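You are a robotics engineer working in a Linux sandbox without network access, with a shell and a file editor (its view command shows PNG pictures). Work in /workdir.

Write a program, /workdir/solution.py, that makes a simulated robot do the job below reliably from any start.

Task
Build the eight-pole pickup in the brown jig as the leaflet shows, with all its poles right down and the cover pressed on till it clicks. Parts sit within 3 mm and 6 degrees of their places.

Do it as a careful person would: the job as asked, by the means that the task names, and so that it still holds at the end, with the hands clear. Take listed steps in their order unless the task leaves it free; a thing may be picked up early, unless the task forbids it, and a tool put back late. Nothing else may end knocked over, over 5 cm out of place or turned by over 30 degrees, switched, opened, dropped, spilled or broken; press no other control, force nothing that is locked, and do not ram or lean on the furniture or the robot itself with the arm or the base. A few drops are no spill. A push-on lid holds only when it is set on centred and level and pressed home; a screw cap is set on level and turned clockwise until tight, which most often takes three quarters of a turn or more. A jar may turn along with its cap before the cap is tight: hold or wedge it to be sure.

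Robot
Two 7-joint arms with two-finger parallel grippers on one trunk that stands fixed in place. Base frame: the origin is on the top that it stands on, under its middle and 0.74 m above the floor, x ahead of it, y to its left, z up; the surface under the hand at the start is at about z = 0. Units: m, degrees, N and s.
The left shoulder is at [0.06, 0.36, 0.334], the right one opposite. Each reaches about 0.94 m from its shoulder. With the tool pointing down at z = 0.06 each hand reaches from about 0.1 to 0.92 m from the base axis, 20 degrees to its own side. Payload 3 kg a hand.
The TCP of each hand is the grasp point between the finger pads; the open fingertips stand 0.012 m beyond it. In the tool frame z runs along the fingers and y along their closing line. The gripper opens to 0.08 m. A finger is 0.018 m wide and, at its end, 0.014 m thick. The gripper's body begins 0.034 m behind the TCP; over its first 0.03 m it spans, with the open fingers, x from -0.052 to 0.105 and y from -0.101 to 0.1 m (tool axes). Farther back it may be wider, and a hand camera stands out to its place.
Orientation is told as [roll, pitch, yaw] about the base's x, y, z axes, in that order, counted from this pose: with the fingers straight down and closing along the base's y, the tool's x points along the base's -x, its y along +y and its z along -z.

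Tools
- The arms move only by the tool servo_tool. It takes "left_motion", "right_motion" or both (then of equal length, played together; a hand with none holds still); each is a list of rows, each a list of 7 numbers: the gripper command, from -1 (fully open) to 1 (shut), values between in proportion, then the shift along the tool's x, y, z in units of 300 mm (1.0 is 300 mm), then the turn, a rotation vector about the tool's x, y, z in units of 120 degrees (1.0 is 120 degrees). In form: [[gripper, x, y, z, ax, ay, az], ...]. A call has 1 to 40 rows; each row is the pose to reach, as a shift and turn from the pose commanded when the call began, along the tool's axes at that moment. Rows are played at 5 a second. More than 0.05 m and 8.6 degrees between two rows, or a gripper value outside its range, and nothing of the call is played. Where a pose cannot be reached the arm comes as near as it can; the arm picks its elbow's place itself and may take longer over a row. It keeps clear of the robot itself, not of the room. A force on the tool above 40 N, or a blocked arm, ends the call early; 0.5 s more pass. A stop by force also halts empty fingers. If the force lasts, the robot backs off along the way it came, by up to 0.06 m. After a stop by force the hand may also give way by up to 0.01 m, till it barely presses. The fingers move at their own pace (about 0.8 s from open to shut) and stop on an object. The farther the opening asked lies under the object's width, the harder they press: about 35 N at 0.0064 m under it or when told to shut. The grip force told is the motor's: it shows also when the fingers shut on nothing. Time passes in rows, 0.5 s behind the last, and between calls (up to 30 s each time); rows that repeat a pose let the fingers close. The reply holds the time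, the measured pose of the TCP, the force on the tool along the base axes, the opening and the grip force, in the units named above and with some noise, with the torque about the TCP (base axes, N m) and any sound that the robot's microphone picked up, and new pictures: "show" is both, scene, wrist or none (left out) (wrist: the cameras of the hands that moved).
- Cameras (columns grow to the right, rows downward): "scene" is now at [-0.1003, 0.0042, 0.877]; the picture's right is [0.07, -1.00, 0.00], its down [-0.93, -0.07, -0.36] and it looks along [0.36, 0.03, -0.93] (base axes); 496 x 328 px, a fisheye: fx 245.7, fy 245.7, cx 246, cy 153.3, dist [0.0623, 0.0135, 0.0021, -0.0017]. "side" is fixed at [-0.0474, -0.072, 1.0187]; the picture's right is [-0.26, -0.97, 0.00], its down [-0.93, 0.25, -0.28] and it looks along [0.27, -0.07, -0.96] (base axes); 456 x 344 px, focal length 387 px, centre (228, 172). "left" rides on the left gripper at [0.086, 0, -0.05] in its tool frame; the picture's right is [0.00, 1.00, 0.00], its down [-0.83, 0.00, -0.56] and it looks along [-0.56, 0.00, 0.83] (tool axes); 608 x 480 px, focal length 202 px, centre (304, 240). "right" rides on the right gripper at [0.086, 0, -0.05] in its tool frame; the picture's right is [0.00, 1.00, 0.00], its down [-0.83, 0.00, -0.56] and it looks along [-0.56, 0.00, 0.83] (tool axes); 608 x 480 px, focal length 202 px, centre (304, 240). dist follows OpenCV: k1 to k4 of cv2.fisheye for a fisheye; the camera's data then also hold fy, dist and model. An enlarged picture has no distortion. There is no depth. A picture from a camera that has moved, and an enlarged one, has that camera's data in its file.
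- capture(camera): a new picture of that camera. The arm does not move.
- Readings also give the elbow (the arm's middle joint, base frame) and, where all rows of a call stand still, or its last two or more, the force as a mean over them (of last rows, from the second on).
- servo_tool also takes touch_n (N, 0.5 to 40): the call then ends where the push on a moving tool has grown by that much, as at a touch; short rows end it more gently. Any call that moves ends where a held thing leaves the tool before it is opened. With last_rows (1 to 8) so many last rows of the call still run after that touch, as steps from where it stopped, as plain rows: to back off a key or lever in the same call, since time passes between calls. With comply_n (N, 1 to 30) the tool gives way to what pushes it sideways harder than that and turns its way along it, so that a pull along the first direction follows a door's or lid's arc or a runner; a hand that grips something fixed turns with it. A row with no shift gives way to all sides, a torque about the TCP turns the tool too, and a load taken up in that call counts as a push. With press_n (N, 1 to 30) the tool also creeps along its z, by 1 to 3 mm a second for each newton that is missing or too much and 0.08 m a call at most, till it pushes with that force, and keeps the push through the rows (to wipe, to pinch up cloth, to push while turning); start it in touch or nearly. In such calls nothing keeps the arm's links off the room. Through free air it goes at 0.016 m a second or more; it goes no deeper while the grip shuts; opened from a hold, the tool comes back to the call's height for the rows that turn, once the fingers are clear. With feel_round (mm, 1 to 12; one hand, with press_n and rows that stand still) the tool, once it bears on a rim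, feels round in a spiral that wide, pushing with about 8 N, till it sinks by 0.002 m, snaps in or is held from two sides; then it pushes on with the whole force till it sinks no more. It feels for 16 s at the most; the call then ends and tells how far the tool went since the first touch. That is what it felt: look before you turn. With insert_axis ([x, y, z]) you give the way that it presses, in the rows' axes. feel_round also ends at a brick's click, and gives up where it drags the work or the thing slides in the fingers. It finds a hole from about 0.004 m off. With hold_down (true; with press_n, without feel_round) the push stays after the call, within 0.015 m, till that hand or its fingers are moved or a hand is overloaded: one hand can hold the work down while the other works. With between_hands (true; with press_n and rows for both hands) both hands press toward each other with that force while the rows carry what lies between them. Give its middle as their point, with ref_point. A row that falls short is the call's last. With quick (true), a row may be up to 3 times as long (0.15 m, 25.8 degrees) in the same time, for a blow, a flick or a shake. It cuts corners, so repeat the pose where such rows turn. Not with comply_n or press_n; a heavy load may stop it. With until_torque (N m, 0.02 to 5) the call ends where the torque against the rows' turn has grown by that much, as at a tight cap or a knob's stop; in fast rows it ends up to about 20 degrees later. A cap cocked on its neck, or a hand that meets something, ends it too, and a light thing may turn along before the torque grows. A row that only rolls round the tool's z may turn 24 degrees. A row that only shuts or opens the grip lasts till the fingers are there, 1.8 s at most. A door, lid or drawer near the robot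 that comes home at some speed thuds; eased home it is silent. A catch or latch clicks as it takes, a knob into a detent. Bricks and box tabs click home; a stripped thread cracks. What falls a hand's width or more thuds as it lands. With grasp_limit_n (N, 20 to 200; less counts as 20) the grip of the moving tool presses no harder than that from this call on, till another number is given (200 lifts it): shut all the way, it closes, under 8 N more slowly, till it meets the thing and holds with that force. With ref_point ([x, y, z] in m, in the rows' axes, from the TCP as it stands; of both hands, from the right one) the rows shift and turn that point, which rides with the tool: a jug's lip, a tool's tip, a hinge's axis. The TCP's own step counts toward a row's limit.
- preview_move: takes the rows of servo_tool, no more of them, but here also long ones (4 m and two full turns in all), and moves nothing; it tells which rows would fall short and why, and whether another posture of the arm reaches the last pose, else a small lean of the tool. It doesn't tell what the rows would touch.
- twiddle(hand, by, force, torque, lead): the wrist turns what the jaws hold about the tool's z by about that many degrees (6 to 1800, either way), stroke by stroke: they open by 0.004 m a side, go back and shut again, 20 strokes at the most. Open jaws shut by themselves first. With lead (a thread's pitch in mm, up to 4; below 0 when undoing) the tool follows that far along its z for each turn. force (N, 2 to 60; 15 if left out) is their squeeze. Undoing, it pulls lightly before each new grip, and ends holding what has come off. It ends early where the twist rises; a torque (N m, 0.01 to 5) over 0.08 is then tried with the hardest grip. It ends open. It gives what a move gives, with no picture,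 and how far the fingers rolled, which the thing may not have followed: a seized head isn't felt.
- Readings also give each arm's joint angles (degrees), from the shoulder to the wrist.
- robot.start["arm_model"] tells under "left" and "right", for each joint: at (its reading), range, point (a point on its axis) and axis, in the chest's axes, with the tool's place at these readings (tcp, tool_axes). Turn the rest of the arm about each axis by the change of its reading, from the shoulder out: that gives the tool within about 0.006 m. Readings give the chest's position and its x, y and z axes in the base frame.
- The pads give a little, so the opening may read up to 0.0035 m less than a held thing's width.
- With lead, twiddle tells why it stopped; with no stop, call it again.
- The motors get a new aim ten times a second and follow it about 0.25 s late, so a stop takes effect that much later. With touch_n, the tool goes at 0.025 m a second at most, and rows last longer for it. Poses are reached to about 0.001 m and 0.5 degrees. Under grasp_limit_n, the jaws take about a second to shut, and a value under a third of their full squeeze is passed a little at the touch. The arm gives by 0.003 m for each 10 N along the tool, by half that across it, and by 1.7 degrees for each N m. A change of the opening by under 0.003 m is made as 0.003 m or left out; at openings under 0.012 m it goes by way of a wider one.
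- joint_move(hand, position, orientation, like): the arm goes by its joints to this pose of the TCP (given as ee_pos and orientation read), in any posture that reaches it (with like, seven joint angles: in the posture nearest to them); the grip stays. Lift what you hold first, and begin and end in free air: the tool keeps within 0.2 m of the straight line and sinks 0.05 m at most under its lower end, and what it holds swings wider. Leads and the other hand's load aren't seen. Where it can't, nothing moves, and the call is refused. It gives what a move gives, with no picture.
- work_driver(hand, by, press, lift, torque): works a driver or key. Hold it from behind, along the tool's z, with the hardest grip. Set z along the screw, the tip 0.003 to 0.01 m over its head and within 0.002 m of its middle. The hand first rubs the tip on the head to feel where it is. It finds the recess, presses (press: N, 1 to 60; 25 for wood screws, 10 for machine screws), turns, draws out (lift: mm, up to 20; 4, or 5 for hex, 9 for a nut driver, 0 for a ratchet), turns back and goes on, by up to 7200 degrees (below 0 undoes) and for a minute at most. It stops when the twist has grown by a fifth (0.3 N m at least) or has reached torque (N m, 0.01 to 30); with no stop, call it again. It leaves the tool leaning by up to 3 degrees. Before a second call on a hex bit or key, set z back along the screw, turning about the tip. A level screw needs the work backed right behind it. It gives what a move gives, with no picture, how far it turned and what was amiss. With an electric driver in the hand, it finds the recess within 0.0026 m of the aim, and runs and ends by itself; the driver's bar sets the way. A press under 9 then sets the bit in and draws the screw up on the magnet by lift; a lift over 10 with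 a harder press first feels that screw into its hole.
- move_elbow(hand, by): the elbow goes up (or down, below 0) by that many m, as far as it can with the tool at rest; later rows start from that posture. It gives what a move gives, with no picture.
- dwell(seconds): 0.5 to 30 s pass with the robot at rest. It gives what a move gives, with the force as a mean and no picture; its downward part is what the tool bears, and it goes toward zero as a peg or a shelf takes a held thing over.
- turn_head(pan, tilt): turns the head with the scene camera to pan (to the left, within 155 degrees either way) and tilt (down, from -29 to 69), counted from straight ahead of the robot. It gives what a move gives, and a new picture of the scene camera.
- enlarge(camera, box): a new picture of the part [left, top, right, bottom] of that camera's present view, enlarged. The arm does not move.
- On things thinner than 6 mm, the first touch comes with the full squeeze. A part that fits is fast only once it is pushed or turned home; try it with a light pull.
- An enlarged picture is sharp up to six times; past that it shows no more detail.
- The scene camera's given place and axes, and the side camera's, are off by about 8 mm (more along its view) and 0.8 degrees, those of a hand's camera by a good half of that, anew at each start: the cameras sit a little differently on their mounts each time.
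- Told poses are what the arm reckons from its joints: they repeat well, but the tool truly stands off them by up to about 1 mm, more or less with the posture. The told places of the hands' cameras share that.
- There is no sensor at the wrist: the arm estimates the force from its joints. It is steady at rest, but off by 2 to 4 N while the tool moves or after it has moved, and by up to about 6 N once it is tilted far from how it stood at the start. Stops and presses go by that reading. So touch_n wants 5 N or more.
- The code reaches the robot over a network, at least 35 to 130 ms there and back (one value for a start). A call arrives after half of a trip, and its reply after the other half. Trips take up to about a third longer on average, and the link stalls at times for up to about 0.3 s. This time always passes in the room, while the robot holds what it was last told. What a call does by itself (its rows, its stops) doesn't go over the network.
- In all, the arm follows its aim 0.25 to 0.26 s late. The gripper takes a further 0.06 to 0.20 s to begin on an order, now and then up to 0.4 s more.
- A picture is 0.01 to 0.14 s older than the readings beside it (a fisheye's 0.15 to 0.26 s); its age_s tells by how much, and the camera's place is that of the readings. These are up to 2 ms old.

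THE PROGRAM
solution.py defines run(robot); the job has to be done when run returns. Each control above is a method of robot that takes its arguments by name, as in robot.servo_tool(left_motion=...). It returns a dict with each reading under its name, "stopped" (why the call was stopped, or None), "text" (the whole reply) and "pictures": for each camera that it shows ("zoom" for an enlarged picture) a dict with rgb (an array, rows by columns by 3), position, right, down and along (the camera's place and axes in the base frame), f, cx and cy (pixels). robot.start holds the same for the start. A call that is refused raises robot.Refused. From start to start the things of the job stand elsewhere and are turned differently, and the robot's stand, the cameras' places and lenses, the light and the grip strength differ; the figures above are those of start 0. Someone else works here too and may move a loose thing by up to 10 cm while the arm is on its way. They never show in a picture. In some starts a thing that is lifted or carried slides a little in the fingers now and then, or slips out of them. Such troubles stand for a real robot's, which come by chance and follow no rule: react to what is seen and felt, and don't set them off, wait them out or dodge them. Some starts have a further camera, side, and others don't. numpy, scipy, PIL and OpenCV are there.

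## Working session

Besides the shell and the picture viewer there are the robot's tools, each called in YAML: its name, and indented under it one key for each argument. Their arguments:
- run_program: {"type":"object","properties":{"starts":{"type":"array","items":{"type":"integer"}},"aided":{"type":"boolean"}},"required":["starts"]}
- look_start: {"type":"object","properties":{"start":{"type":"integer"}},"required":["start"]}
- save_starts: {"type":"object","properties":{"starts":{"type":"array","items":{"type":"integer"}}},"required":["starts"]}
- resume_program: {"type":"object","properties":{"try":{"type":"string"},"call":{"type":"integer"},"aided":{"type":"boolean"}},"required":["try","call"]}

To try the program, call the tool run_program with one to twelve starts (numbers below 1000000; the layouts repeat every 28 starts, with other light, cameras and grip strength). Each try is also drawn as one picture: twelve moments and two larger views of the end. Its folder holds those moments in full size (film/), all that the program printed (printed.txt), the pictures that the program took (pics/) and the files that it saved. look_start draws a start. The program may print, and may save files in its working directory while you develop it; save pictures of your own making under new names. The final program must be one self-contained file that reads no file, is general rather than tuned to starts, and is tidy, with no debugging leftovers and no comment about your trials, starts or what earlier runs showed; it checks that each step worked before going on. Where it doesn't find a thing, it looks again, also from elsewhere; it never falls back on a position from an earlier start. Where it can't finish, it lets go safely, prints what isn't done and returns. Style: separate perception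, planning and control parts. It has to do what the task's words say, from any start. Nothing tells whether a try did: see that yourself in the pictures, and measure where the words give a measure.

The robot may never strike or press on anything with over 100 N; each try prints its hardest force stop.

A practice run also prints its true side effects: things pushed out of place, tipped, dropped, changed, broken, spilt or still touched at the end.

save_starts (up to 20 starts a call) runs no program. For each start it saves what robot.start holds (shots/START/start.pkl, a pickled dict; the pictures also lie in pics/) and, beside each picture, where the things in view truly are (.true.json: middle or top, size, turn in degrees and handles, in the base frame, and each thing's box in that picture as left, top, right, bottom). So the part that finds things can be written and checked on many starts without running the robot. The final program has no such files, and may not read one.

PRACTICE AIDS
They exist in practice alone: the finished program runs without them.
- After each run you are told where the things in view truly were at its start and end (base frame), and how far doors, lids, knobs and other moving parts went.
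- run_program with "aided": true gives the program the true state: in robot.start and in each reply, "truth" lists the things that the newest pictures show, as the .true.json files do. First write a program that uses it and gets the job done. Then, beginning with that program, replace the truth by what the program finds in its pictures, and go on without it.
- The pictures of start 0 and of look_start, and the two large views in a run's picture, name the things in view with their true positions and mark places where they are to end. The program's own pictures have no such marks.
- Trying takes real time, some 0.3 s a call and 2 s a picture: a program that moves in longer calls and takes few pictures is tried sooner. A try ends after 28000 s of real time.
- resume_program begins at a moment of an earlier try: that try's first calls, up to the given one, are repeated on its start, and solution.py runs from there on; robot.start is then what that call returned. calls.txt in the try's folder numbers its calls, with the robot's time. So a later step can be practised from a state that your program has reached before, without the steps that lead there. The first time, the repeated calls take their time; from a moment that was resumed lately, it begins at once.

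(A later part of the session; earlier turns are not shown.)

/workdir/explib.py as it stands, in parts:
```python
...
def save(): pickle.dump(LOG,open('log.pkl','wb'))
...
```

run_program:
  starts: [2]

```text
start 2: the program ran to its end; ended at 94 s after 128 calls; force stops 0; side effects: none; picture: runs/006_start2/film.png
truly, at the start (base frame, m): brass baseplate middle [0.232, -0.262, 0.009], turned -135.0 degrees; flat ceramic magnet middle [0.1, -0.488, 0.003], turned 79.0 degrees; wound copper coil middle [0.204, -0.382, 0.006], turned -89.0 degrees; wound copper coil middle [0.193, -0.539, 0.006], turned 76.0 degrees; steel pole piece middle [0.244, -0.334, 0.012], turned 161.0 degrees; steel pole piece middle [0.245, -0.536, 0.012], turned 178.0 degrees; steel pole piece middle [0.323, -0.579, 0.012], turned -147.0 degrees; steel pole piece middle [0.256, -0.492, 0.012], turned -32.0 degrees; steel pole piece middle [0.385, -0.458, 0.012], turned -163.0 degrees; steel pole piece middle [0.411, -0.608, 0.012], turned -66.0 degrees; steel pole piece middle [0.336, -0.315, 0.012], turned 94.0 degrees; cream pickup cover middle [0.411, -0.299, 0.008], turned -75.0 degrees; brown shipping carton left bottom flap middle [0.03, -0.8, 0.008], turned to 0.0 degrees (shut 90.0, open 0.0); brown shipping carton left wall middle [0.115, -0.8, 0.008], turned to 2.0 degrees (shut 90.0, open 0.0); hardware leaflet middle [0.614, 0.18, 0.133], turned -90.0 degrees; brown shipping carton front bottom flap middle [0.026, -0.83, 0.002], turned to 0.0 degrees (shut 90.0, open 0.0)
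truly, at the end (base frame, m): brass baseplate middle [0.232, -0.262, 0.009], turned -135.0 degrees; flat ceramic magnet middle [0.1, -0.488, 0.003], turned 79.0 degrees; wound copper coil middle [0.204, -0.382, 0.006], turned -89.0 degrees; wound copper coil middle [0.193, -0.539, 0.006], turned 76.0 degrees; steel pole piece middle [0.244, -0.334, 0.012], turned 161.0 degrees; steel pole piece middle [0.245, -0.536, 0.012], turned 178.0 degrees; steel pole piece middle [0.323, -0.579, 0.012], turned -147.0 degrees; steel pole piece middle [0.256, -0.492, 0.012], turned -32.0 degrees; steel pole piece middle [0.385, -0.458, 0.012], turned -163.0 degrees; steel pole piece middle [0.411, -0.608, 0.012], turned -66.0 degrees; steel pole piece middle [0.336, -0.315, 0.012], turned 94.0 degrees; cream pickup cover middle [0.411, -0.299, 0.008], turned -75.0 degrees; brown shipping carton left bottom flap middle [0.03, -0.8, 0.008], turned to 0.0 degrees (shut 90.0, open 0.0); brown shipping carton left wall middle [0.115, -0.8, 0.008], turned to 2.0 degrees (shut 90.0, open 0.0); brown shipping carton front bottom flap middle [0.026, -0.83, 0.002], turned to 0.0 degrees (shut 90.0, open 0.0); brown shipping carton left top flap middle [0.2, -0.8, 0.008], turned to 0.0 degrees (shut 90.0, open 0.0)
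truly, parts that move: brown shipping carton left bottom flap turns from 90 (shut) to 0 (open) degrees: 0 at the start, 0 to 0 on the way, 0 at the end; brown shipping carton left wall turns from 90 (shut) to 0 (open) degrees: 2 at the start, 2 to 2 on the way, 2 at the end; brown shipping carton front bottom flap turns from 90 (shut) to 0 (open) degrees: 0 at the start, 0 to 0 on the way, 0 at the end; brown shipping carton left top flap turns from 90 (shut) to 0 (open) degrees: 0 at the start, 0 to 0 on the way, 0 at the end
6, 7 (row 3: joint 2, 4 at its end (1 is at the shoulder); short by 0.044 m and 6.0 degrees; another posture of the arm reaches the last pose)
[0.232, -0.262, 0.014] -45 , 4, 5, 6, 7 (row 3: joint 2, 4 at its end (1 is at the shoulder); short by 0.044 m and 3.0 degrees; no clear posture reaches the last pose from here; it does with the tool turned by [-11.0, 11.0, 0.0] degrees about the base axes)
[0.232, -0.262, 0.014] 0 right hand would fall short: row 3, 4, 5, 6, 7 (row 3: joint 2, 4 at its end (1 is at the shoulder); short by 0.044 m and 0.0 degrees; another posture of the arm reaches the last pose)
[0.232, -0.262, 0.014] 45 , 4, 5, 6, 7 (row 3: joint 2, 4 at its end (1 is at the shoulder); short by 0.044 m and 3.0 degrees; no clear posture reaches the last pose from here; it does with the tool turned by [-11.0, 11.0, 0.0] degrees about the base axes)
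[0.232, -0.262, 0.014] 90 right hand would fall short: row 3, 4, 5, 6, 7 (row 3: joint 2, 4 at its end (1 is at the shoulder); short by 0.043 m and 6.0 degrees; another posture of the arm reaches the last pose)
[0.32, -0.42, 0.04] -180 right hand would fall short: row 7, 8, 9 (row 7: joint 2, 4 at its end (1 is at the shoulder); short by 0.043 m and 15.0 degrees; another posture of the arm reaches the last pose)
[0.32, -0.42, 0.04] -135 right hand would fall short: row 5, 6, 7 (row 5: joint 2, 4 at its end (1 is at the shoulder); short by 0.049 m and 12.0 degrees; another posture of the arm reaches the last pose)
[0.32, -0.42, 0.04] -90 right hand would fall short: row 4, 5, 6 (row 4: joint 2, 4 at its end (1 is at the shoulder); short by 0.022 m and 4.0 degrees; another posture of the arm reaches the last pose)
[0.32, -0.42, 0.04] -45 right hand would fall short: row 4, 5, 6 (row 4: joint 2, 4 at its end (1 is at the shoulder); short by 0.022 m and 2.0 degrees; another posture of the arm reaches the last pose)
[0.32, -0.42, 0.04] 0 right hand would fall short: row 4, 5, 6 (row 4: joint 2, 4 at its end (1 is at the shoulder); short by 0.022 m and 0.0 degrees; another posture of the arm reaches the last pose)
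[0.32, -0.42, 0.04] 45 right hand would fall short: row 4, 5, 6 (row 4: joint 2, 4 at its end (1 is at the shoulder); short by 0.022 m and 2.0 degrees; another posture of the arm reaches the last pose)
[0.32, -0.42, 0.04] 90 right hand would fall short: row 4, 5, 6 (row 4: joint 2, 4 at its end (1 is at the shoulder); short by 0.022 m and 4.0 degrees; another posture of the arm reaches the last pose)
```

```bash
cd /workdir; head -72 runs/006_start2/printed.txt; tail -42 runs/006_start2/printed.txt | sed -E 's/^(\[[^]]*\] [-0-9]+).*degrees; /\1 /' | cut -c1-170
```

```text
d [-197.9  -56.    23.8] hold 0 err [-0.4  0.   0.3] [0.  0.  0.1] [1.8, 0.3, 0.4] 1.8
d [ -40.  -80. -200.] hold 0 err [0.  0.1 0. ] [-0.1  0.1 -0.2] [-0.4, -0.4, 0.1] 5.0
d [ 3.8 -4.  19.2] hold 0 err [-0.1 -0.1 -0.3] [-0.1  0.1  0.1] [1.4, -0.3, 0.2] 5.8
d [  3.2 -16.4  11. ] hold 0 err [-0.2  0.2 -0.2] [-0.1  0.2  0. ] [0.7, -0.2, -0.2] 6.8
d [14.8 10.8 -8. ] hold 0 err [-0.4 -0.   0.1] [-0.2  0.1  0. ] [0.5, -0.5, 1.0] 7.6
d [-17.9  -8.8   0.6] hold 0 err [ 0.1  0.4 -0.6] [-0.1  0.2  0.1] [1.2, 0.1, -0.6] 8.4
d [-17.6  -1.7  -9.4] hold 0 err [ 0.2  0.3 -0.3] [-0.1  0.1  0.1] [1.2, -1.1, 1.0] 9.2
d [-15.2 -11.3  -6.6] hold 3 err [-0.  -0.3 -0.1] [-0.1  0.1  0. ] [3.0, -0.8, -0.6] 10.6
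d [ 7.3 18.5 -2.3] hold 3 err [-0.   0.  -0.3] [-0.1  0.1  0.1] [2.1, 0.5, -0.4] 12.0
d [17.5 -8.5  4.5] hold 3 err [-0.3  0.3 -0.2] [-0.1  0.1  0. ] [0.8, -0.2, 1.5] 13.4
d [ 15.4   1.6 -12.7] hold 3 err [-0.2  0.1 -0.2] [-0.1  0.1  0. ] [0.9, 0.0, 1.0] 14.8
d [-17.5  -8.7   4.2] hold 3 err [0.3 0.1 0.1] [-0.1  0.1  0. ] [1.7, 1.0, 0.5] 16.2
d [-4.8 -1.  -0.8] hold 0 err [ 0.6 -0.1 -0.7] [-0.1  0.1  0.1] [1.3, 0.4, 1.0] 17.0
d [4.  1.6 2.6] hold 0 err [-0.4  0.5 -0.3] [-0.1  0.1  0. ] [-0.2, 0.0, 0.2] 17.8
d [-3.2 -0.6  3.8] hold 0 err [ 0.1  0.1 -0.6] [-0.1  0.1  0. ] [0.9, 0.1, 1.0] 18.6
d [ 3.  -2.5  3.1] hold 0 err [0.2 0.5 0.3] [-0.1  0.1  0. ] [-0.8, -0.1, 0.7] 19.4
d [4.3 2.5 0.8] hold 0 err [ 0.  -0.3  0.3] [-0.1  0.1  0.1] [-0.8, 0.2, 0.2] 20.2
d [-0.6  3.   4. ] hold 3 err [ 0.3 -0.2  0. ] [-0.1  0.1  0. ] [-0.3, 1.0, -0.9] 21.6
d [4.  2.9 0.8] hold 3 err [ 0.4 -0.1  0. ] [-0.1  0.1  0. ] [-0.3, 1.3, -0.7] 23.1
d [-4.4 -0.   2.4] hold 3 err [0.6 0.4 0. ] [-0.1  0.1  0. ] [0.4, 0.9, -0.2] 24.4
d [-4.6  1.4  1.5] hold 3 err [ 0.9  0.1 -0.3] [-0.1  0.1  0. ] [-0.4, 1.4, -0.1] 25.9
d [ 2.3 -3.9 -2.2] hold 3 err [ 0.   0.2 -0.1] [-0.1  0.1  0. ] [0.1, 1.1, -0.1] 27.3
d [-0.4 -1.1  1.6] hold 0 err [ 0.2 -0.1  0.4] [-0.1  0.1  0. ] [0.2, 1.4, -1.1] 28.1
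d [-1.5  1.  -0.8] hold 0 err [ 0.4  0.6 -0.2] [-0.1  0.1  0. ] [0.7, 0.7, -0.8] 28.9
d [1.5 1.2 0.6] hold 0 err [ 0.1 -0.1  0.5] [-0.1  0.1  0.1] [-0.3, 0.3, -0.1] 29.7
d [-1.9  0.   0.6] hold 0 err [ 0.6  0.2 -0.5] [-0.1  0.1  0. ] [-0.2, -0.5, -0.4] 30.5
d [ 0.9 -0.6  1.7] hold 0 err [0.3 0.1 0.4] [-0.1  0.1  0. ] [0.4, -0.5, -1.0] 31.3
d [-1.5 -0.8  1.1] hold 3 err [ 0.1 -0.1  0.1] [-0.1  0.1  0. ] [0.3, -0.1, -1.1] 32.7
d [0.  2.  0.2] hold 3 err [-0.1  0.1  0.1] [-0.1  0.1  0. ] [-0.3, 0.0, -1.5] 34.1
d [-1.  -0.6 -1.7] hold 3 err [ 0.1 -0.2 -0.4] [-0.1  0.1  0. ] [-0.3, -0.5, -0.6] 35.5
d [-1.7  0.8  0.8] hold 3 err [-0.   0.  -0.2] [-0.1  0.1  0. ] [0.8, -0.2, -0.3] 37.0
d [ 1.1 -0.7  1.5] hold 3 err [ 0.1  0.4 -0.2] [-0.1  0.1  0. ] [0.0, 0.5, 0.0] 38.3
d [-0.2  0.9 -0.3] hold 0 err [ 0.   0.1 -0.2] [-0.1  0.1  0. ] [-0.3, 0.5, 0.6] 39.1
d [-0.6  0.2  0.8] hold 0 err [-0.3 -0.8  0.2] [-0.1  0.1  0. ] [-0.1, 0.5, 0.6] 40.0
d [ 0.1 -0.4 -0.9] hold 0 err [-0.3 -0.4 -0.2] [-0.1  0.1  0. ] [0.1, 0.7, 0.9] 40.8
d [-0.8  0.3  0.6] hold 0 err [-0.   0.3  0.5] [-0.1  0.1  0. ] [0.7, 1.1, 0.4] 41.5
d [-0.1 -0.8  0.6] hold 0 err [-0.1 -0.3 -0.4] [-0.1  0.1  0. ] [0.7, 1.6, 0.6] 42.4
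d [-0.8 -0.4  0.4] hold 3 err [-0.5 -0.6  0.3] [-0.1  0.1  0. ] [1.2, 1.0, 1.1] 43.8
d [-1.   0.2 -0.2] hold 3 err [0.3 0.3 0.4] [-0.1  0.1  0. ] [1.1, 0.6, 1.6] 45.2
d [ 0.5 -0.3  0.8] hold 3 err [-0.1  0.6 -0.4] [-0.1  0.1  0. ] [1.2, 0.6, 1.4] 46.6
d [ 0.4 -0.4  0.8] hold 3 err [-0.2  0.1 -0.4] [-0.1  0.1  0. ] [1.1, 0.6, 1.9] 48.0
d [0.5 0.5 0.7] hold 3 err [0.2 0.3 0.1] [-0.1  0.1  0. ] [1.1, 0.3, 1.6] 49.4
down
d [ 0.  0. -4.] hold 0 err [ 0.5 -0.1 -0.1] [-0.1  0.1  0. ] [0.9, 0.6, 1.5] 50.6
d [ 0.  0. -4.] hold 0 err [-0.4 -0.4 -0.2] [-0.1  0.1  0. ] [0.6, -0.3, 1.8] 51.8
d [ 0.  0. -4.] hold 0 err [-0.5 -0.3 -0.2] [-0.1  0.1  0. ] [-0.8, -1.3, 1.3] 53.0
d [ 0.  0. -4.] hold 0 err [-0.2 -0.4 -0.5] [-0.1  0.1  0. ] [0.0, -0.9, 1.0] 54.2
d [ 0.  0. -4.] hold 0 err [-0.3 -0.6 -0.1] [-0.1  0.1  0. ] [-0.1, -0.5, -0.3] 55.4
d [ 0.  0. -4.] hold 0 err [0.1 0.2 0.2] [-0.1  0.1  0. ] [-0.2, -1.1, 0.9] 56.6
rot
d [0. 0. 0.] hold 0 err [0.  0.1 0.3] [-0.1  0.1 -0.2] [-0.1, -1.0, 0.9] 57.4
d [0. 0. 0.] hold 0 err [0.  0.1 0.2] [-0.1  0.1  0.2] [0.2, -1.4, 0.9] 58.2
d [0. 0. 0.] hold 0 err [0.  0.1 0.3] [-0.1  0.1 -0.1] [0.0, -1.4, 1.0] 59.0
d [0. 0. 0.] hold 0 err [0.  0.1 0.3] [-0.1  0.1 -0.3] [0.1, -1.4, 1.0] 59.8
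d [0. 0. 0.] hold 0 err [0.  0.1 0.2] [-0.1  0.1  0. ] [0.5, -1.0, 1.1] 60.6
d [0. 0. 0.] hold 0 err [0.  0.1 0.2] [-0.1  0.1 -0.2] [0.5, -1.1, 1.2] 61.4
d [0. 0. 3.] hold 0 err [0.1 0.2 0.2] [ 0.  -0.3  0. ] [0.1, -1.2, 0.1] 62.2
d [ 0.  0. -3.] hold 0 err [ 0.3  0.4 -0.6] [0.2 0.  0.1] [0.9, -1.3, 0.2] 63.0
d [0. 0. 3.] hold 0 err [0.1 0.  0.1] [-0.  0.  0.] [1.3, -0.3, -0.4] 63.8
d [ 0.  0. -3.] hold 0 err [0.1 0.2 0.3] [-0.2  0.   0. ] [2.2, -0.3, 0.4] 64.6
d [0. 0. 3.] hold 0 err [0.  0.3 0.3] [0.  0.2 0. ] [2.1, 1.1, 0.2] 65.4
d [ 0.  0. -3.] hold 0 err [-0.9  0.1  0.3] [ 0.1 -0.1  0. ] [2.1, 1.3, 0.6] 66.2
small with z
d [0.2 0.  3. ] hold 0 err [-0.3  0.   0.3] [0.1 0.1 0. ] [1.5, 0.0, 0.5] 67.1
d [ 0.2  0.  -3. ] hold 0 err [-0.4  0.1  0. ] [0.1 0.1 0. ] [1.0, 0.5, 1.0] 67.9
d [0.2 0.  3. ] hold 0 err [-0.6  0.  -0.1] [0.1 0.1 0. ] [0.6, 0.5, 0.1] 68.7
d [ 0.2  0.  -3. ] hold 0 err [0.1 0.8 0. ] [0.1 0.1 0. ] [0.3, -0.4, 0.5] 69.5
d [0.2 0.  3. ] hold 0 err [ 0.3 -0.2  0.2] [0.1 0.1 0. ] [1.1, -0.6, -0.5] 70.3
d [ 0.2  0.  -3. ] hold 0 err [ 0.3 -0.1  0.2] [0.1 0.1 0. ] [1.1, -0.1, 0.4] 71.1
d [0.2 0.  3. ] hold 0 err [-0.2 -0.1  0.5] [0.1 0.1 0. ] [1.5, 0.0, 0.5] 71.9
d [ 0.2  0.  -3. ] hold 0 err [-0.5  0.1  0.2] [0.1 0.1 0. ] [0.7, 0.6, 0.9] 72.7
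small with excursion
[0.1, -0.488, 0.014] -180 no clear posture reaches the last pose from here)
[0.1, -0.488, 0.014] -135 no clear posture reaches the last pose from here)
[0.1, -0.488, 0.014] -90 no clear posture reaches the last pose from here)
[0.1, -0.488, 0.014] -45 no clear posture reaches the last pose from here; it does with the tool turned by [30.0, 0.0, 0.0] degrees about the base axes)
[0.1, -0.488, 0.014] 0 no clear posture reaches the last pose from here)
[0.1, -0.488, 0.014] 45 no clear posture reaches the last pose from here)
[0.1, -0.488, 0.014] 90 no clear posture reaches the last pose from here; it does with the tool turned by [15.0, 0.0, 0.0] degrees about the base axes)
[0.133, -0.497, 0.02] -180 no clear posture reaches the last pose from here; it does with the tool turned by [21.0, 21.0, 0.0] degrees about the base axes)
[0.133, -0.497, 0.02] -135 no clear posture reaches the last pose from here)
[0.133, -0.497, 0.02] -90 no clear posture reaches the last pose from here; it does with the tool turned by [21.0, 21.0, 0.0] degrees about the base axes)
[0.133, -0.497, 0.02] -45 no clear posture reaches the last pose from here; it does with the tool turned by [21.0, 21.0, 0.0] degrees about the base axes)
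[0.133, -0.497, 0.02] 0 no clear posture reaches the last pose from here; it does with the tool turned by [21.0, 21.0, 0.0] degrees about the base axes)
[0.133, -0.497, 0.02] 45 no clear posture reaches the last pose from here)
[0.133, -0.497, 0.02] 90 another posture of the arm reaches the last pose)
[0.204, -0.382, 0.014] -180 no clear posture reaches the last pose from here; it does with the tool turned by [0.0, 15.0, 0.0] degrees about the base axes)
[0.204, -0.382, 0.014] -135 no clear posture reaches the last pose from here)
[0.204, -0.382, 0.014] -90 no clear posture reaches the last pose from here)
[0.204, -0.382, 0.014] -45 no clear posture reaches the last pose from here; it does with the tool turned by [0.0, 30.0, 0.0] degrees about the base axes)
[0.204, -0.382, 0.014] 0 no clear posture reaches the last pose from here)
[0.204, -0.382, 0.014] 45 no clear posture reaches the last pose from here)
[0.204, -0.382, 0.014] 90 no clear posture reaches the last pose from here)
[0.193, -0.539, 0.014] -180 every row is in reach
[0.193, -0.539, 0.014] -135 every row is in reach
[0.193, -0.539, 0.014] -90 every row is in reach
[0.193, -0.539, 0.014] -45 every row is in reach
[0.193, -0.539, 0.014] 0 every row is in reach
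[0.193, -0.539, 0.014] 45 every row is in reach
[0.193, -0.539, 0.014] 90 every row is in reach
[0.232, -0.262, 0.014] -180 another posture of the arm reaches the last pose)
[0.232, -0.262, 0.014] -135 another posture of the arm reaches the last pose)
[0.232, -0.262, 0.014] -90 another posture of the arm reaches the last pose)
[0.232, -0.262, 0.014] -45 no clear posture reaches the last pose from here; it does with the tool turned by [-11.0, 11.0, 0.0] degrees about the base axes)
[0.232, -0.262, 0.014] 0 another posture of the arm reaches the last pose)
[0.232, -0.262, 0.014] 45 no clear posture reaches the last pose from here; it does with the tool turned by [-11.0, 11.0, 0.0] degrees about the base axes)
[0.232, -0.262, 0.014] 90 another posture of the arm reaches the last pose)
[0.32, -0.42, 0.04] -180 another posture of the arm reaches the last pose)
[0.32, -0.42, 0.04] -135 another posture of the arm reaches the last pose)
[0.32, -0.42, 0.04] -90 another posture of the arm reaches the last pose)
[0.32, -0.42, 0.04] -45 another posture of the arm reaches the last pose)
[0.32, -0.42, 0.04] 0 another posture of the arm reaches the last pose)
[0.32, -0.42, 0.04] 45 another posture of the arm reaches the last pose)
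[0.32, -0.42, 0.04] 90 another posture of the arm reaches the last pose)
```

```bash
cd /workdir; cat > /tmp/ba.py <<'E'
import pickle,cv2,numpy as np
from scipy.optimize import least_squares
from scipy.spatial.transform import Rotation as Rot
L=pickle.load(open('runs/005_start0/log.pkl','rb'))
def camT(p):
    R=np.array([p['right'],p['down'],p['along']]).T
    U,_,Vt=np.linalg.svd(R); return U@Vt,np.array(p['position'])
def proj(p,X,he,fs=1,c0=-0.5):
    R,t=camT(p); R2=R@Rot.from_rotvec(he[3:6]).as_matrix(); t2=t+R@he[:3]
    c=(X-t2)@R2
    return np.c_[p['cx']+c0+fs*p['f']*c[:,0]/c[:,2],p['cy']+c0+fs*p['f']*c[:,1]/c[:,2]]
def back(p,uv,z,he):
    R,t=camT(p); R2=R@Rot.from_rotvec(he[3:6]).as_matrix(); t2=t+R@he[:3]
    d=np.c_[(uv[:,0]+.5-p['cx'])/p['f'],(uv[:,1]+.5-p['cy'])/p['f'],np.ones(len(uv))]@R2.T
    return t2+d*((z-t2[2])/d[:,2])[:,None]
if __name__=='__main__':
    ims=[]
    for l in L:
        if l['tag']!='cover': continue
        p=l['pic']; g=np.mgrid[-60:60:.25,-60:60:.25]
        X=np.c_[0.34-g[0].ravel()/1e3,-0.066-g[1].ravel()/1e3,np.full(g[0].size,0.016)]
        uv=proj(p,X,np.zeros(6)).astype('f4').reshape(480,480,2)
        ims.append(cv2.remap(p['rgb'][:,:,::-1].copy(),uv[...,0],uv[...,1],cv2.INTER_LINEAR))
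        st=l['st']; R=Rot.from_euler('xyz',st['left_orientation'],degrees=True).as_matrix()@np.diag([-1.,1,-1])
        Rc,t=camT(p); print(np.round(R.T@(t-st['left_ee_pos']),4),np.round((R.T@Rc).ravel(),3),p['f'],p['cx'],p['cy'])
    cv2.imwrite('v/t.png',cv2.resize(np.vstack([np.hstack(ims[:5]),np.hstack(ims[5:])]),None,fx=.7,fy=.7))
E
cp /tmp/ba.py ba.py; python3 ba.py
```

```text
[ 0.0861  0.0013 -0.0509] [ 0.001 -0.827 -0.563  1.     0.001  0.     0.    -0.563  0.827] 808.1 -289.6 470.4
[ 0.0863  0.001  -0.0509] [ 0.001 -0.827 -0.563  1.     0.001 -0.     0.001 -0.563  0.827] 808.1 -189.6 112.4
[ 0.0871  0.001  -0.0507] [ 0.001 -0.826 -0.564  1.     0.001  0.     0.    -0.564  0.826] 808.1 -372.0 781.6
[ 0.0874 -0.0002 -0.051 ] [-0.    -0.827 -0.562  1.    -0.    -0.     0.    -0.562  0.827] 808.1 52.0 960.0
[ 0.0873 -0.0002 -0.051 ] [-0.    -0.827 -0.562  1.    -0.    -0.    -0.    -0.562  0.827] 808.1 128.4 928.4
[ 0.0868 -0.0011 -0.0511] [ 0.001 -0.827 -0.563  1.     0.     0.001 -0.001 -0.563  0.827] 808.1 890.4 960.0
[ 0.0876 -0.0002 -0.0509] [ 0.001 -0.827 -0.563  1.    -0.     0.002 -0.001 -0.563  0.827] 808.1 126.8 960.0
[ 0.0866  0.0014 -0.0508] [-0.001 -0.827 -0.563  1.    -0.001 -0.001  0.    -0.563  0.827] 808.1 -239.6 657.6
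[ 0.0855  0.0009 -0.0506] [ 0.    -0.827 -0.563  1.     0.     0.     0.    -0.563  0.827] 808.1 53.2 76.4
[ 0.0849  0.0002 -0.051 ] [ 0.    -0.827 -0.563  1.     0.001 -0.001  0.001 -0.563  0.827] 808.1 318.4 -53.2
```

View /workdir/v/t.png

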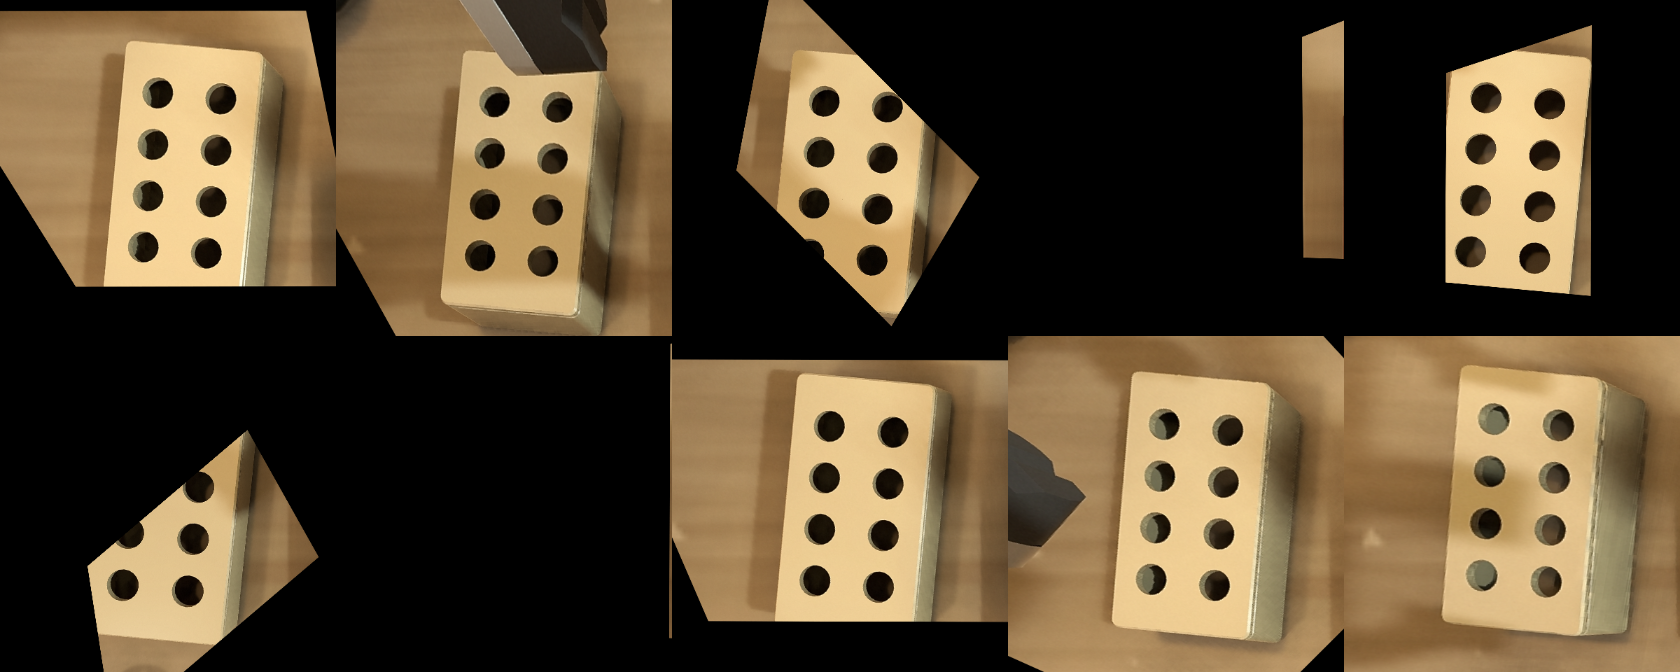

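```bash
cd /workdir; cat > off.py <<'E'
import pickle,cv2,numpy as np
from scipy.optimize import least_squares
from scipy.spatial.transform import Rotation as Rot
from scipy.ndimage import map_coordinates
R0=np.diag([-1.,1,-1])
RC=np.array([[0,1,0],[-0.8265,0,-0.563],[-0.563,0,0.8265]]).T
U,_,Vt=np.linalg.svd(RC); RC=U@Vt
def camT(l,src='cam'):
    p=l['pic']
    R=np.array([p['right'],p['down'],p['along']]).T
    U,_,Vt=np.linalg.svd(R); R=U@Vt
    if src=='cam': return R,np.array(p['position'])
    Rt=R@RC.T
    return R,np.array(l['st'][l['hand']+'_ee_pos'])+Rt@[0.086,0,-0.05]
def cam(l,he,src='cam',dv=None):
    R,t=camT(l,src); R2=R@Rot.from_rotvec(he[3:6]).as_matrix(); t2=t+R@he[:3]
    if dv is not None:
        t2=t2+dv[:3]; R2=Rot.from_rotvec(dv[3:]).as_matrix()@R2
    p=l['pic']; fs=1+(he[6] if len(he)>6 else 0)
    return R2,t2,p['f']*fs,p['cx']-.5,p['cy']-.5
def proj(c,X):
    R,t,f,cx,cy=c; q=(X-t)@R
    return np.c_[cx+f*q[:,0]/q[:,2],cy+f*q[:,1]/q[:,2]]
def back(c,uv,z):
    R,t,f,cx,cy=c; uv=np.atleast_2d(uv); d=np.c_[(uv[:,0]-cx)/f,(uv[:,1]-cy)/f,np.ones(len(uv))]@R.T
    return t+d*((z-t[2])/d[:,2])[:,None]
def img(l):
    if 'f32' not in l: l['f32']=cv2.GaussianBlur(np.log(l['pic']['rgb'].astype('f4')+20),(0,0),0.8)
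    return l['f32']
def match(l,c,P,T,w):
    uv=proj(c,P); d=proj(c,P+T*1e-4)-uv; d/=np.linalg.norm(d,axis=1)[:,None]; n=np.c_[-d[:,1],d[:,0]]
    s=np.arange(-w-1,w+1.01,0.5); I=img(l)
    prof=0
    for k in (-1.5,0,1.5):
        q=(uv[:,None]+n[:,None]*s[None,:,None]+k*d[:,None]).astype('f4')
        prof=prof+cv2.remap(I,q[...,0],q[...,1],cv2.INTER_CUBIC,borderMode=cv2.BORDER_REPLICATE)/3
    g=np.linalg.norm(prof[:,2:]-prof[:,:-2],axis=2); s=s[1:-1]
    i=np.argmax(g[:,1:-1]*np.exp(-.5*(s[1:-1]/w)**2),1)+1; a=np.arange(len(P))
    for _ in range(2): i=np.clip(i+(g[a,i+1]>g[a,i])*1-(g[a,i-1]>g[a,i])*1,1,len(s)-2)
    y0,y1,y2=g[a,i-1],g[a,i],g[a,i+1]; off=s[i]+0.5*np.clip(0.5*(y0-y2)/np.minimum(y0-2*y1+y2,-1e-9),-.5,.5)
    ok=(uv[:,0]>w+2)&(uv[:,0]<606-w)&(uv[:,1]>w+2)&(uv[:,1]<478-w)&(y1>0.03)&(y1>=y0)&(y1>=y2)
    return uv+n*off[:,None],n,ok,y1
def circle(c,r,n=24):
    a=np.arange(n)*2*np.pi/n
    return np.array(c)+r*np.c_[np.cos(a),np.sin(a),0*a],np.c_[-np.sin(a),np.cos(a),0*a]
def line(a,b,n=20):
    a=np.array(a,float);b=np.array(b,float);s=(np.arange(n)+.5)/n
    return a+s[:,None]*(b-a),np.tile((b-a)/np.linalg.norm(b-a),(n,1))
def cat(es): return np.vstack([e[0] for e in es]),np.vstack([e[1] for e in es])
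def place(PT,x,y,yaw):
    R=Rot.from_euler('z',yaw,degrees=True).as_matrix()
    return (PT[0]@R.T+[x,y,0])/1e3,PT[1]@R.T
def rect(l,c,x,y,yaw,z,W,H,res=0.1):
    g=np.mgrid[-H/2:H/2:res,-W/2:W/2:res]; sh=g[0].shape
    X,_=place((np.c_[g[1].ravel(),-g[0].ravel(),np.full(g[0].size,z)],np.zeros((1,3))),x,y,yaw)
    uv=proj(c,X).astype('f4').reshape(*sh,2)
    return cv2.remap(l['pic']['rgb'][:,:,::-1].copy(),uv[...,0],uv[...,1],cv2.INTER_CUBIC)
def grid(im,W,H,res=0.1,step=5):
    im=im.copy()
    for x in np.arange(-(W//2//step)*step,W/2,step):
        u=int(round((x+W/2)/res)); cv2.line(im,(u,0),(u,8),(0,255,255),1); cv2.putText(im,f'{x:g}',(u-8,20),0,0.35,(0,255,255))
    for y in np.arange(-(H//2//step)*step,H/2,step):
        v=int(round((H/2-y)/res)); cv2.line(im,(0,v),(8,v),(0,255,255),1); cv2.putText(im,f'{y:g}',(10,v+4),0,0.35,(0,255,255))
    return im
E
cat > /tmp/b.py <<'E'
from off import *
L=pickle.load(open('runs/005_start0/log.pkl','rb'))
def cover(p): # x y yaw z pitch rowy r
    return place(cat([circle([i*p[4],j*p[5],p[3]],p[6]) for i in (-1.5,-.5,.5,1.5) for j in (-1,1)]),*p[:3])
def jig(p): # x y yaw z a b bx by r zb
    a,b,z=p[4],p[5],p[3]
    return place(cat([circle([i*p[6],j*p[7],p[9]],p[8]) for i in (-1,1) for j in (-1,1)]),*p[:3])
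for src in ('cam','tcp'):
    V=[l for l in L if l['tag']=='cover']
    V=[V[i] for i in (0,1,2,4,5,7,8,9)]
    # per-view 2D init
    he=np.zeros(7); pc=np.array([340,-66,-6,16,18.3,11.2,5.5]); M=[]
    for l in V:
        c=cam(l,he,src); best=None
        G=img(l).sum(2)
        for dx in np.arange(-7,7,.7):
            for dy in np.arange(-7,7,.7):
                P,_=cover(pc+[dx,dy,0,0,0,0,-1]); Q,_=cover(pc+[dx,dy,0,0,0,0,1])
                u=proj(c,P); v=proj(c,Q); s=(map_coordinates(G,v.T[::-1],order=1,mode='nearest')-map_coordinates(G,u.T[::-1],order=1,mode='nearest')).sum()
                if best is None or s>best[0]: best=(s,dx,dy)
        M.append(match(l,c,*cover(pc+[best[1],best[2],0,0,0,0,0]),6))
    x=np.r_[he,pc,np.zeros(6*len(V))]
    def res(x):
        P,_=cover(x[7:14]); r=[]
        for k,(l,(m,n,ok,g)) in enumerate(zip(V,M)):
            r.append((((proj(cam(l,x[:7],src,x[14+6*k:20+6*k]),P)-m)*n).sum(1))[ok])
        dv=x[14:].reshape(-1,6)
        return np.r_[np.concatenate(r),(dv[:,:3]/1e-4).ravel()*.5,(dv[:,3:]/3e-4).ravel()*.5]
    for w in (5,3,2,2):
        s=least_squares(res,x,loss='cauchy',f_scale=1,x_scale=np.r_[[1e-3]*7,[1]*7,[1e-3]*(6*len(V))]); x=s.x
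        M=[match(l,cam(l,x[:7],src,x[14+6*k:20+6*k]),*cover(x[7:14]),w) for k,l in enumerate(V)]
    np.set_printoptions(suppress=True,precision=3,linewidth=150)
    print(src,'he',x[:3]*1e3,np.degrees(x[3:6]),x[6],'cover',x[7:14],np.median(abs(s.fun)),s.cost)
    print(np.c_[x[14:].reshape(-1,6)[:,:3]*1e3,np.degrees(x[14:].reshape(-1,6)[:,3:])])
    np.save(f'/tmp/he_{src}.npy',x[:7])
E
PYTHONPATH=. python3 /tmp/b.py
```

```text
Traceback (most recent call last):
  File "/tmp/b.py", line 1, in <module>
    from off import *
  File "/workdir/off.py", line 1, in <module>
    import pickle,cv2,numpy as np
ModuleNotFoundError: No module named 'cv2'
```

```bash
cd /workdir; echo $PYTHONPATH; cp /tmp/b.py b.py; python3 b.py
```

```text
cam he [ 0.322  2.883 -4.207] [0.139 0.689 0.498] 0.000892790975345392 cover [339.695 -64.529  -5.612  17.347  19.001  11.803   5.655] 0.12136218416209471 99.44088760328177
[[-0.021  0.055 -0.245 -0.006  0.008 -0.004]
 [-0.041  0.074 -0.009  0.005  0.008  0.005]
 [ 0.016 -0.065  1.831 -0.004 -0.006 -0.001]
 [-0.139 -0.036  1.73   0.001 -0.002 -0.   ]
 [ 0.134 -0.01   0.016 -0.001 -0.006 -0.002]
 [ 0.007 -0.052  2.019 -0.002 -0.003  0.004]
 [ 0.004  0.041  0.091  0.01  -0.008  0.   ]
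 [ 0.037 -0.003 -0.052 -0.002 -0.006 -0.   ]]
tcp he [ 0.601  2.024 -2.977] [0.157 0.586 0.541] -0.0003610832586317775 cover [339.902 -65.849  -5.689  15.209  18.992  11.79    5.669] 0.12434704210917896 87.1462263561694
[[ 0.037  0.067 -0.052 -0.     0.002 -0.006]
 [-0.063 -0.001  0.058  0.009  0.001 -0.001]
 [ 0.238  0.144 -0.155 -0.002  0.003 -0.01 ]
 [-0.24  -0.087  1.922 -0.003 -0.002  0.008]
 [ 0.03   0.006  0.112  0.002 -0.     0.008]
 [ 0.006 -0.102  2.249 -0.004 -0.002  0.005]
 [-0.074 -0.051 -0.053 -0.005  0.006  0.   ]
 [ 0.055  0.043  0.018  0.009 -0.002 -0.004]]
```

```bash
cd /workdir; cat >> b.py <<'E'
ims=[]
for k,l in enumerate(V):
    c=cam(l,x[:7],src,x[14+6*k:20+6*k]); im=l['pic']['rgb'][:,:,::-1].copy()
    for u in proj(c,cover(x[7:14])[0]): cv2.circle(im,(int(u[0]*16),int(u[1]*16)),12,(0,255,0),-1,cv2.LINE_AA,4)
    ims.append(im); print(l['pic']['age_s'],l['pic']['cx'],l['pic']['cy'])
cv2.imwrite('v/t.png',np.vstack([np.hstack(ims[:3]),np.hstack(ims[3:6])]))
E
python3 b.py | tail -8
```

```text
0.042 -289.6 470.4
0.034 -189.6 112.4
0.022 -372.0 781.6
0.033 128.4 928.4
0.044 890.4 960.0
0.034 -239.6 657.6
0.022 53.2 76.4
0.032 318.4 -53.2
```

View /workdir/v/t.png

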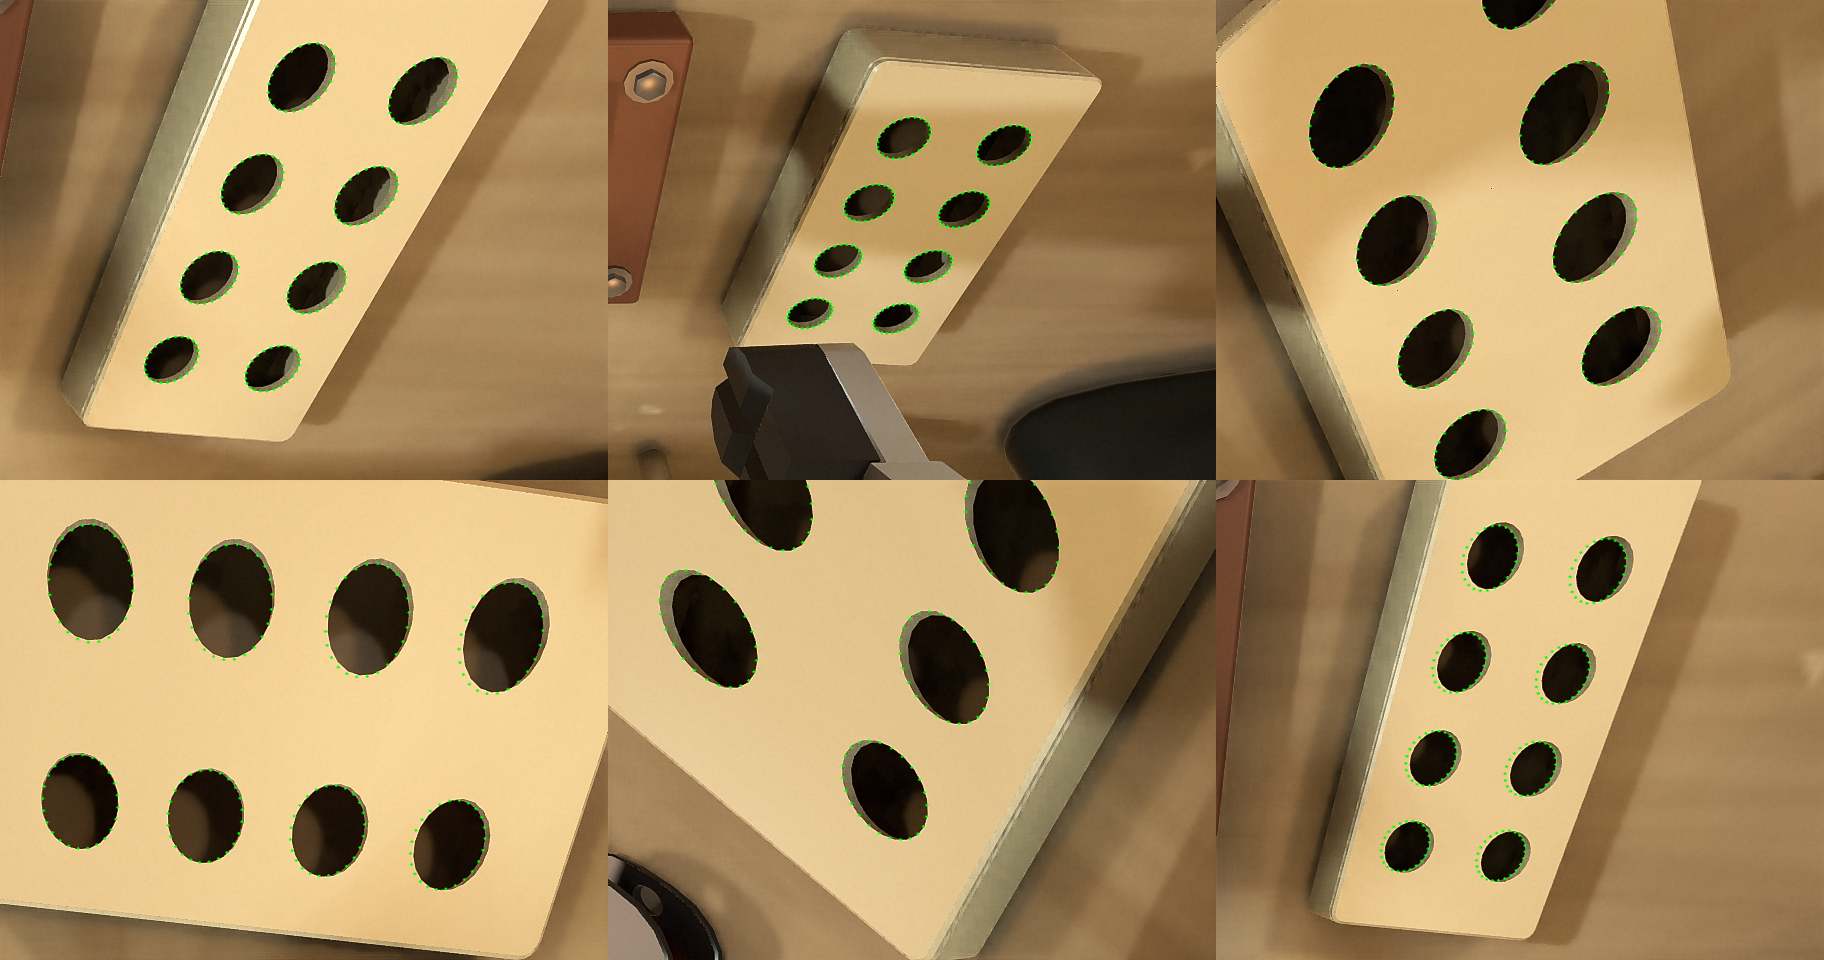

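```bash
cd /workdir; sed -i "s/np.log(l\['pic'\]\['rgb'\].astype('f4')+20)/l['pic']['rgb'].astype('f4')\/100/" off.py; cat >> off.py <<'E'
np.set_printoptions(suppress=True,precision=3,linewidth=170)
def solve(res_img,res_prior,x,xs,it=4,c=0.7):
    """IRLS Gauss-Newton with numeric Jacobian; robust on image residuals only"""
    for _ in range(it):
        r=res_img(x); w=1/np.sqrt(1+(r/c)**2); F=lambda x:np.r_[w*res_img(x),res_prior(x)]
        f=F(x); J=np.array([(F(x+np.eye(len(x))[i]*xs[i]*1e-3)-f)/1e-3 for i in range(len(x))]).T
        x=x-np.linalg.solve(J.T@J+1e-3*np.eye(len(x)),J.T@f)*xs
    return x,r,np.sqrt(np.diag(np.linalg.inv(J.T@J+1e-3*np.eye(len(x)))))*xs
def draw(l,c,P,ok=None):
    im=l['pic']['rgb'][:,:,::-1].copy()
    for i,u in enumerate(np.clip(proj(c,P),-999,999)): cv2.circle(im,(int(u[0]*16),int(u[1]*16)),10,(0,255,0) if ok is None or ok[i] else (255,0,255),-1,cv2.LINE_AA,4)
    return im
def tile(ims,n,f=1):
    ims=list(ims)+[ims[0]*0]*(-len(ims)%n)
    im=np.vstack([np.hstack(ims[i:i+n]) for i in range(0,len(ims),n)])
    return im if f==1 else cv2.resize(im,None,fx=f,fy=f,interpolation=cv2.INTER_AREA)
E
cat > b.py <<'E'
from off import *
L=pickle.load(open('runs/005_start0/log.pkl','rb'))
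def cover(p): # x y yaw z pitch rowy r
    return place(cat([circle([i*p[4],j*p[5],p[3]],p[6]) for i in (-1.5,-.5,.5,1.5) for j in (-1,1)]),*p[:3])
for src in ('cam','tcp'):
    V=[l for l in L if l['tag']=='cover']
    V=[V[i] for i in (0,1,2,4,5,7,8,9)]
    he=np.load(f'/tmp/he_{src}.npy'); pc=np.array([339.9,-65.85,-5.65,15.2,19,11.8,5.66]) if src=='tcp' else np.array([339.695,-64.529,-5.612,17.347,19.001,11.803,5.655])
    x=np.r_[he,pc,np.zeros(6*len(V))]
    C=lambda x,k: cam(V[k],x[:7],src,x[14+6*k:20+6*k])
    def res(x):
        P,_=cover(x[7:14])
        return np.concatenate([(((proj(C(x,k),P)-m)*n).sum(1))[ok] for k,(m,n,ok,g) in enumerate(M)])
    pri=lambda x:(x[14:].reshape(-1,6)/([1e-4]*3+[2e-4]*3)).ravel()
    for w in (3,3,2,2):
        M=[match(l,C(x,k),*cover(x[7:14]),w) for k,l in enumerate(V)]
        x,r,sd=solve(res,pri,x,np.r_[[1e-3]*7,[1]*7,[1e-3]*(6*len(V))])
    print(src,'he',x[:3]*1e3,np.degrees(x[3:6]),x[6],'cover',x[7:14],np.median(abs(r)),(pri(x)**2).sum()); print(sd[:7]*1e3,sd[7:14])
    print(np.c_[x[14:].reshape(-1,6)[:,:3]*1e3,np.degrees(x[14:].reshape(-1,6)[:,3:])])
    np.save(f'/tmp/he2_{src}.npy',x[:7])
E
python3 b.py
```

```text
cam he [ 0.516  2.831 -3.965] [0.129 0.625 0.496] -0.0007158323183843319 cover [339.734 -64.58   -5.615  17.371  18.994  11.793   5.696] 0.1015919054727337 8.060581344953277
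[0.14  0.672 1.011 0.777 0.897 1.089 1.703] [0.163 0.179 0.078 1.058 0.029 0.019 0.01 ]
[[-0.046 -0.031 -0.065 -0.003  0.003  0.   ]
 [-0.026  0.081  0.045  0.004  0.     0.003]
 [ 0.028 -0.049 -0.026 -0.002  0.    -0.002]
 [-0.114 -0.021 -0.014 -0.001  0.004  0.   ]
 [ 0.099 -0.018  0.009 -0.    -0.003 -0.001]
 [ 0.006 -0.008  0.015  0.    -0.     0.001]
 [ 0.042  0.076  0.105  0.007 -0.003 -0.   ]
 [ 0.011 -0.03  -0.069 -0.004  0.    -0.001]]
tcp he [ 0.773  2.311 -2.828] [0.201 0.514 0.573] -0.002854058813905105 cover [340.034 -65.885  -5.742  15.418  18.992  11.79    5.695] 0.11139610126430587 7.917841724843154
[0.139 0.672 1.011 0.781 0.898 1.09  1.708] [0.163 0.179 0.078 1.058 0.029 0.019 0.01 ]
[[ 0.035 -0.01  -0.003 -0.001 -0.001 -0.002]
 [-0.032  0.046  0.058  0.004 -0.001  0.002]
 [ 0.127  0.075  0.002  0.002 -0.003 -0.002]
 [-0.153 -0.034 -0.019 -0.002  0.005  0.001]
 [ 0.05  -0.002  0.024  0.    -0.002  0.   ]
 [ 0.007 -0.049  0.005 -0.002 -0.     0.001]
 [-0.049 -0.051 -0.073 -0.004  0.003  0.001]
 [ 0.014  0.024  0.006  0.002  0.    -0.001]]
```

```bash
cd /workdir; cat > c.py <<'E'
from off import *
L=pickle.load(open('runs/005_start0/log.pkl','rb'))
he=np.load('/tmp/he2_cam.npy'); he[6]=0; dv=np.array([0.0003,-0.0013,-0.00137,0,0,0])
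V=[l for l in L if l['tag']=='jig']
ims=[grid(rect(V[k],cam(V[k],he,'cam',dv),315,-185,90,14,150,100,.15),150,100,.15) for k in (1,4,7,8)]
cv2.imwrite('v/t.png',tile(ims,2))
V=[l for l in L if l['tag']=='base']
ims=[grid(rect(V[k],cam(V[k],he,'cam',dv),246,-260,130,8,110,70,.12),110,70,.12) for k in (10,11,3,5)]
cv2.imwrite('v/t2.png',tile(ims,2))
E
python3 c.py
```

```text
(no output)
```

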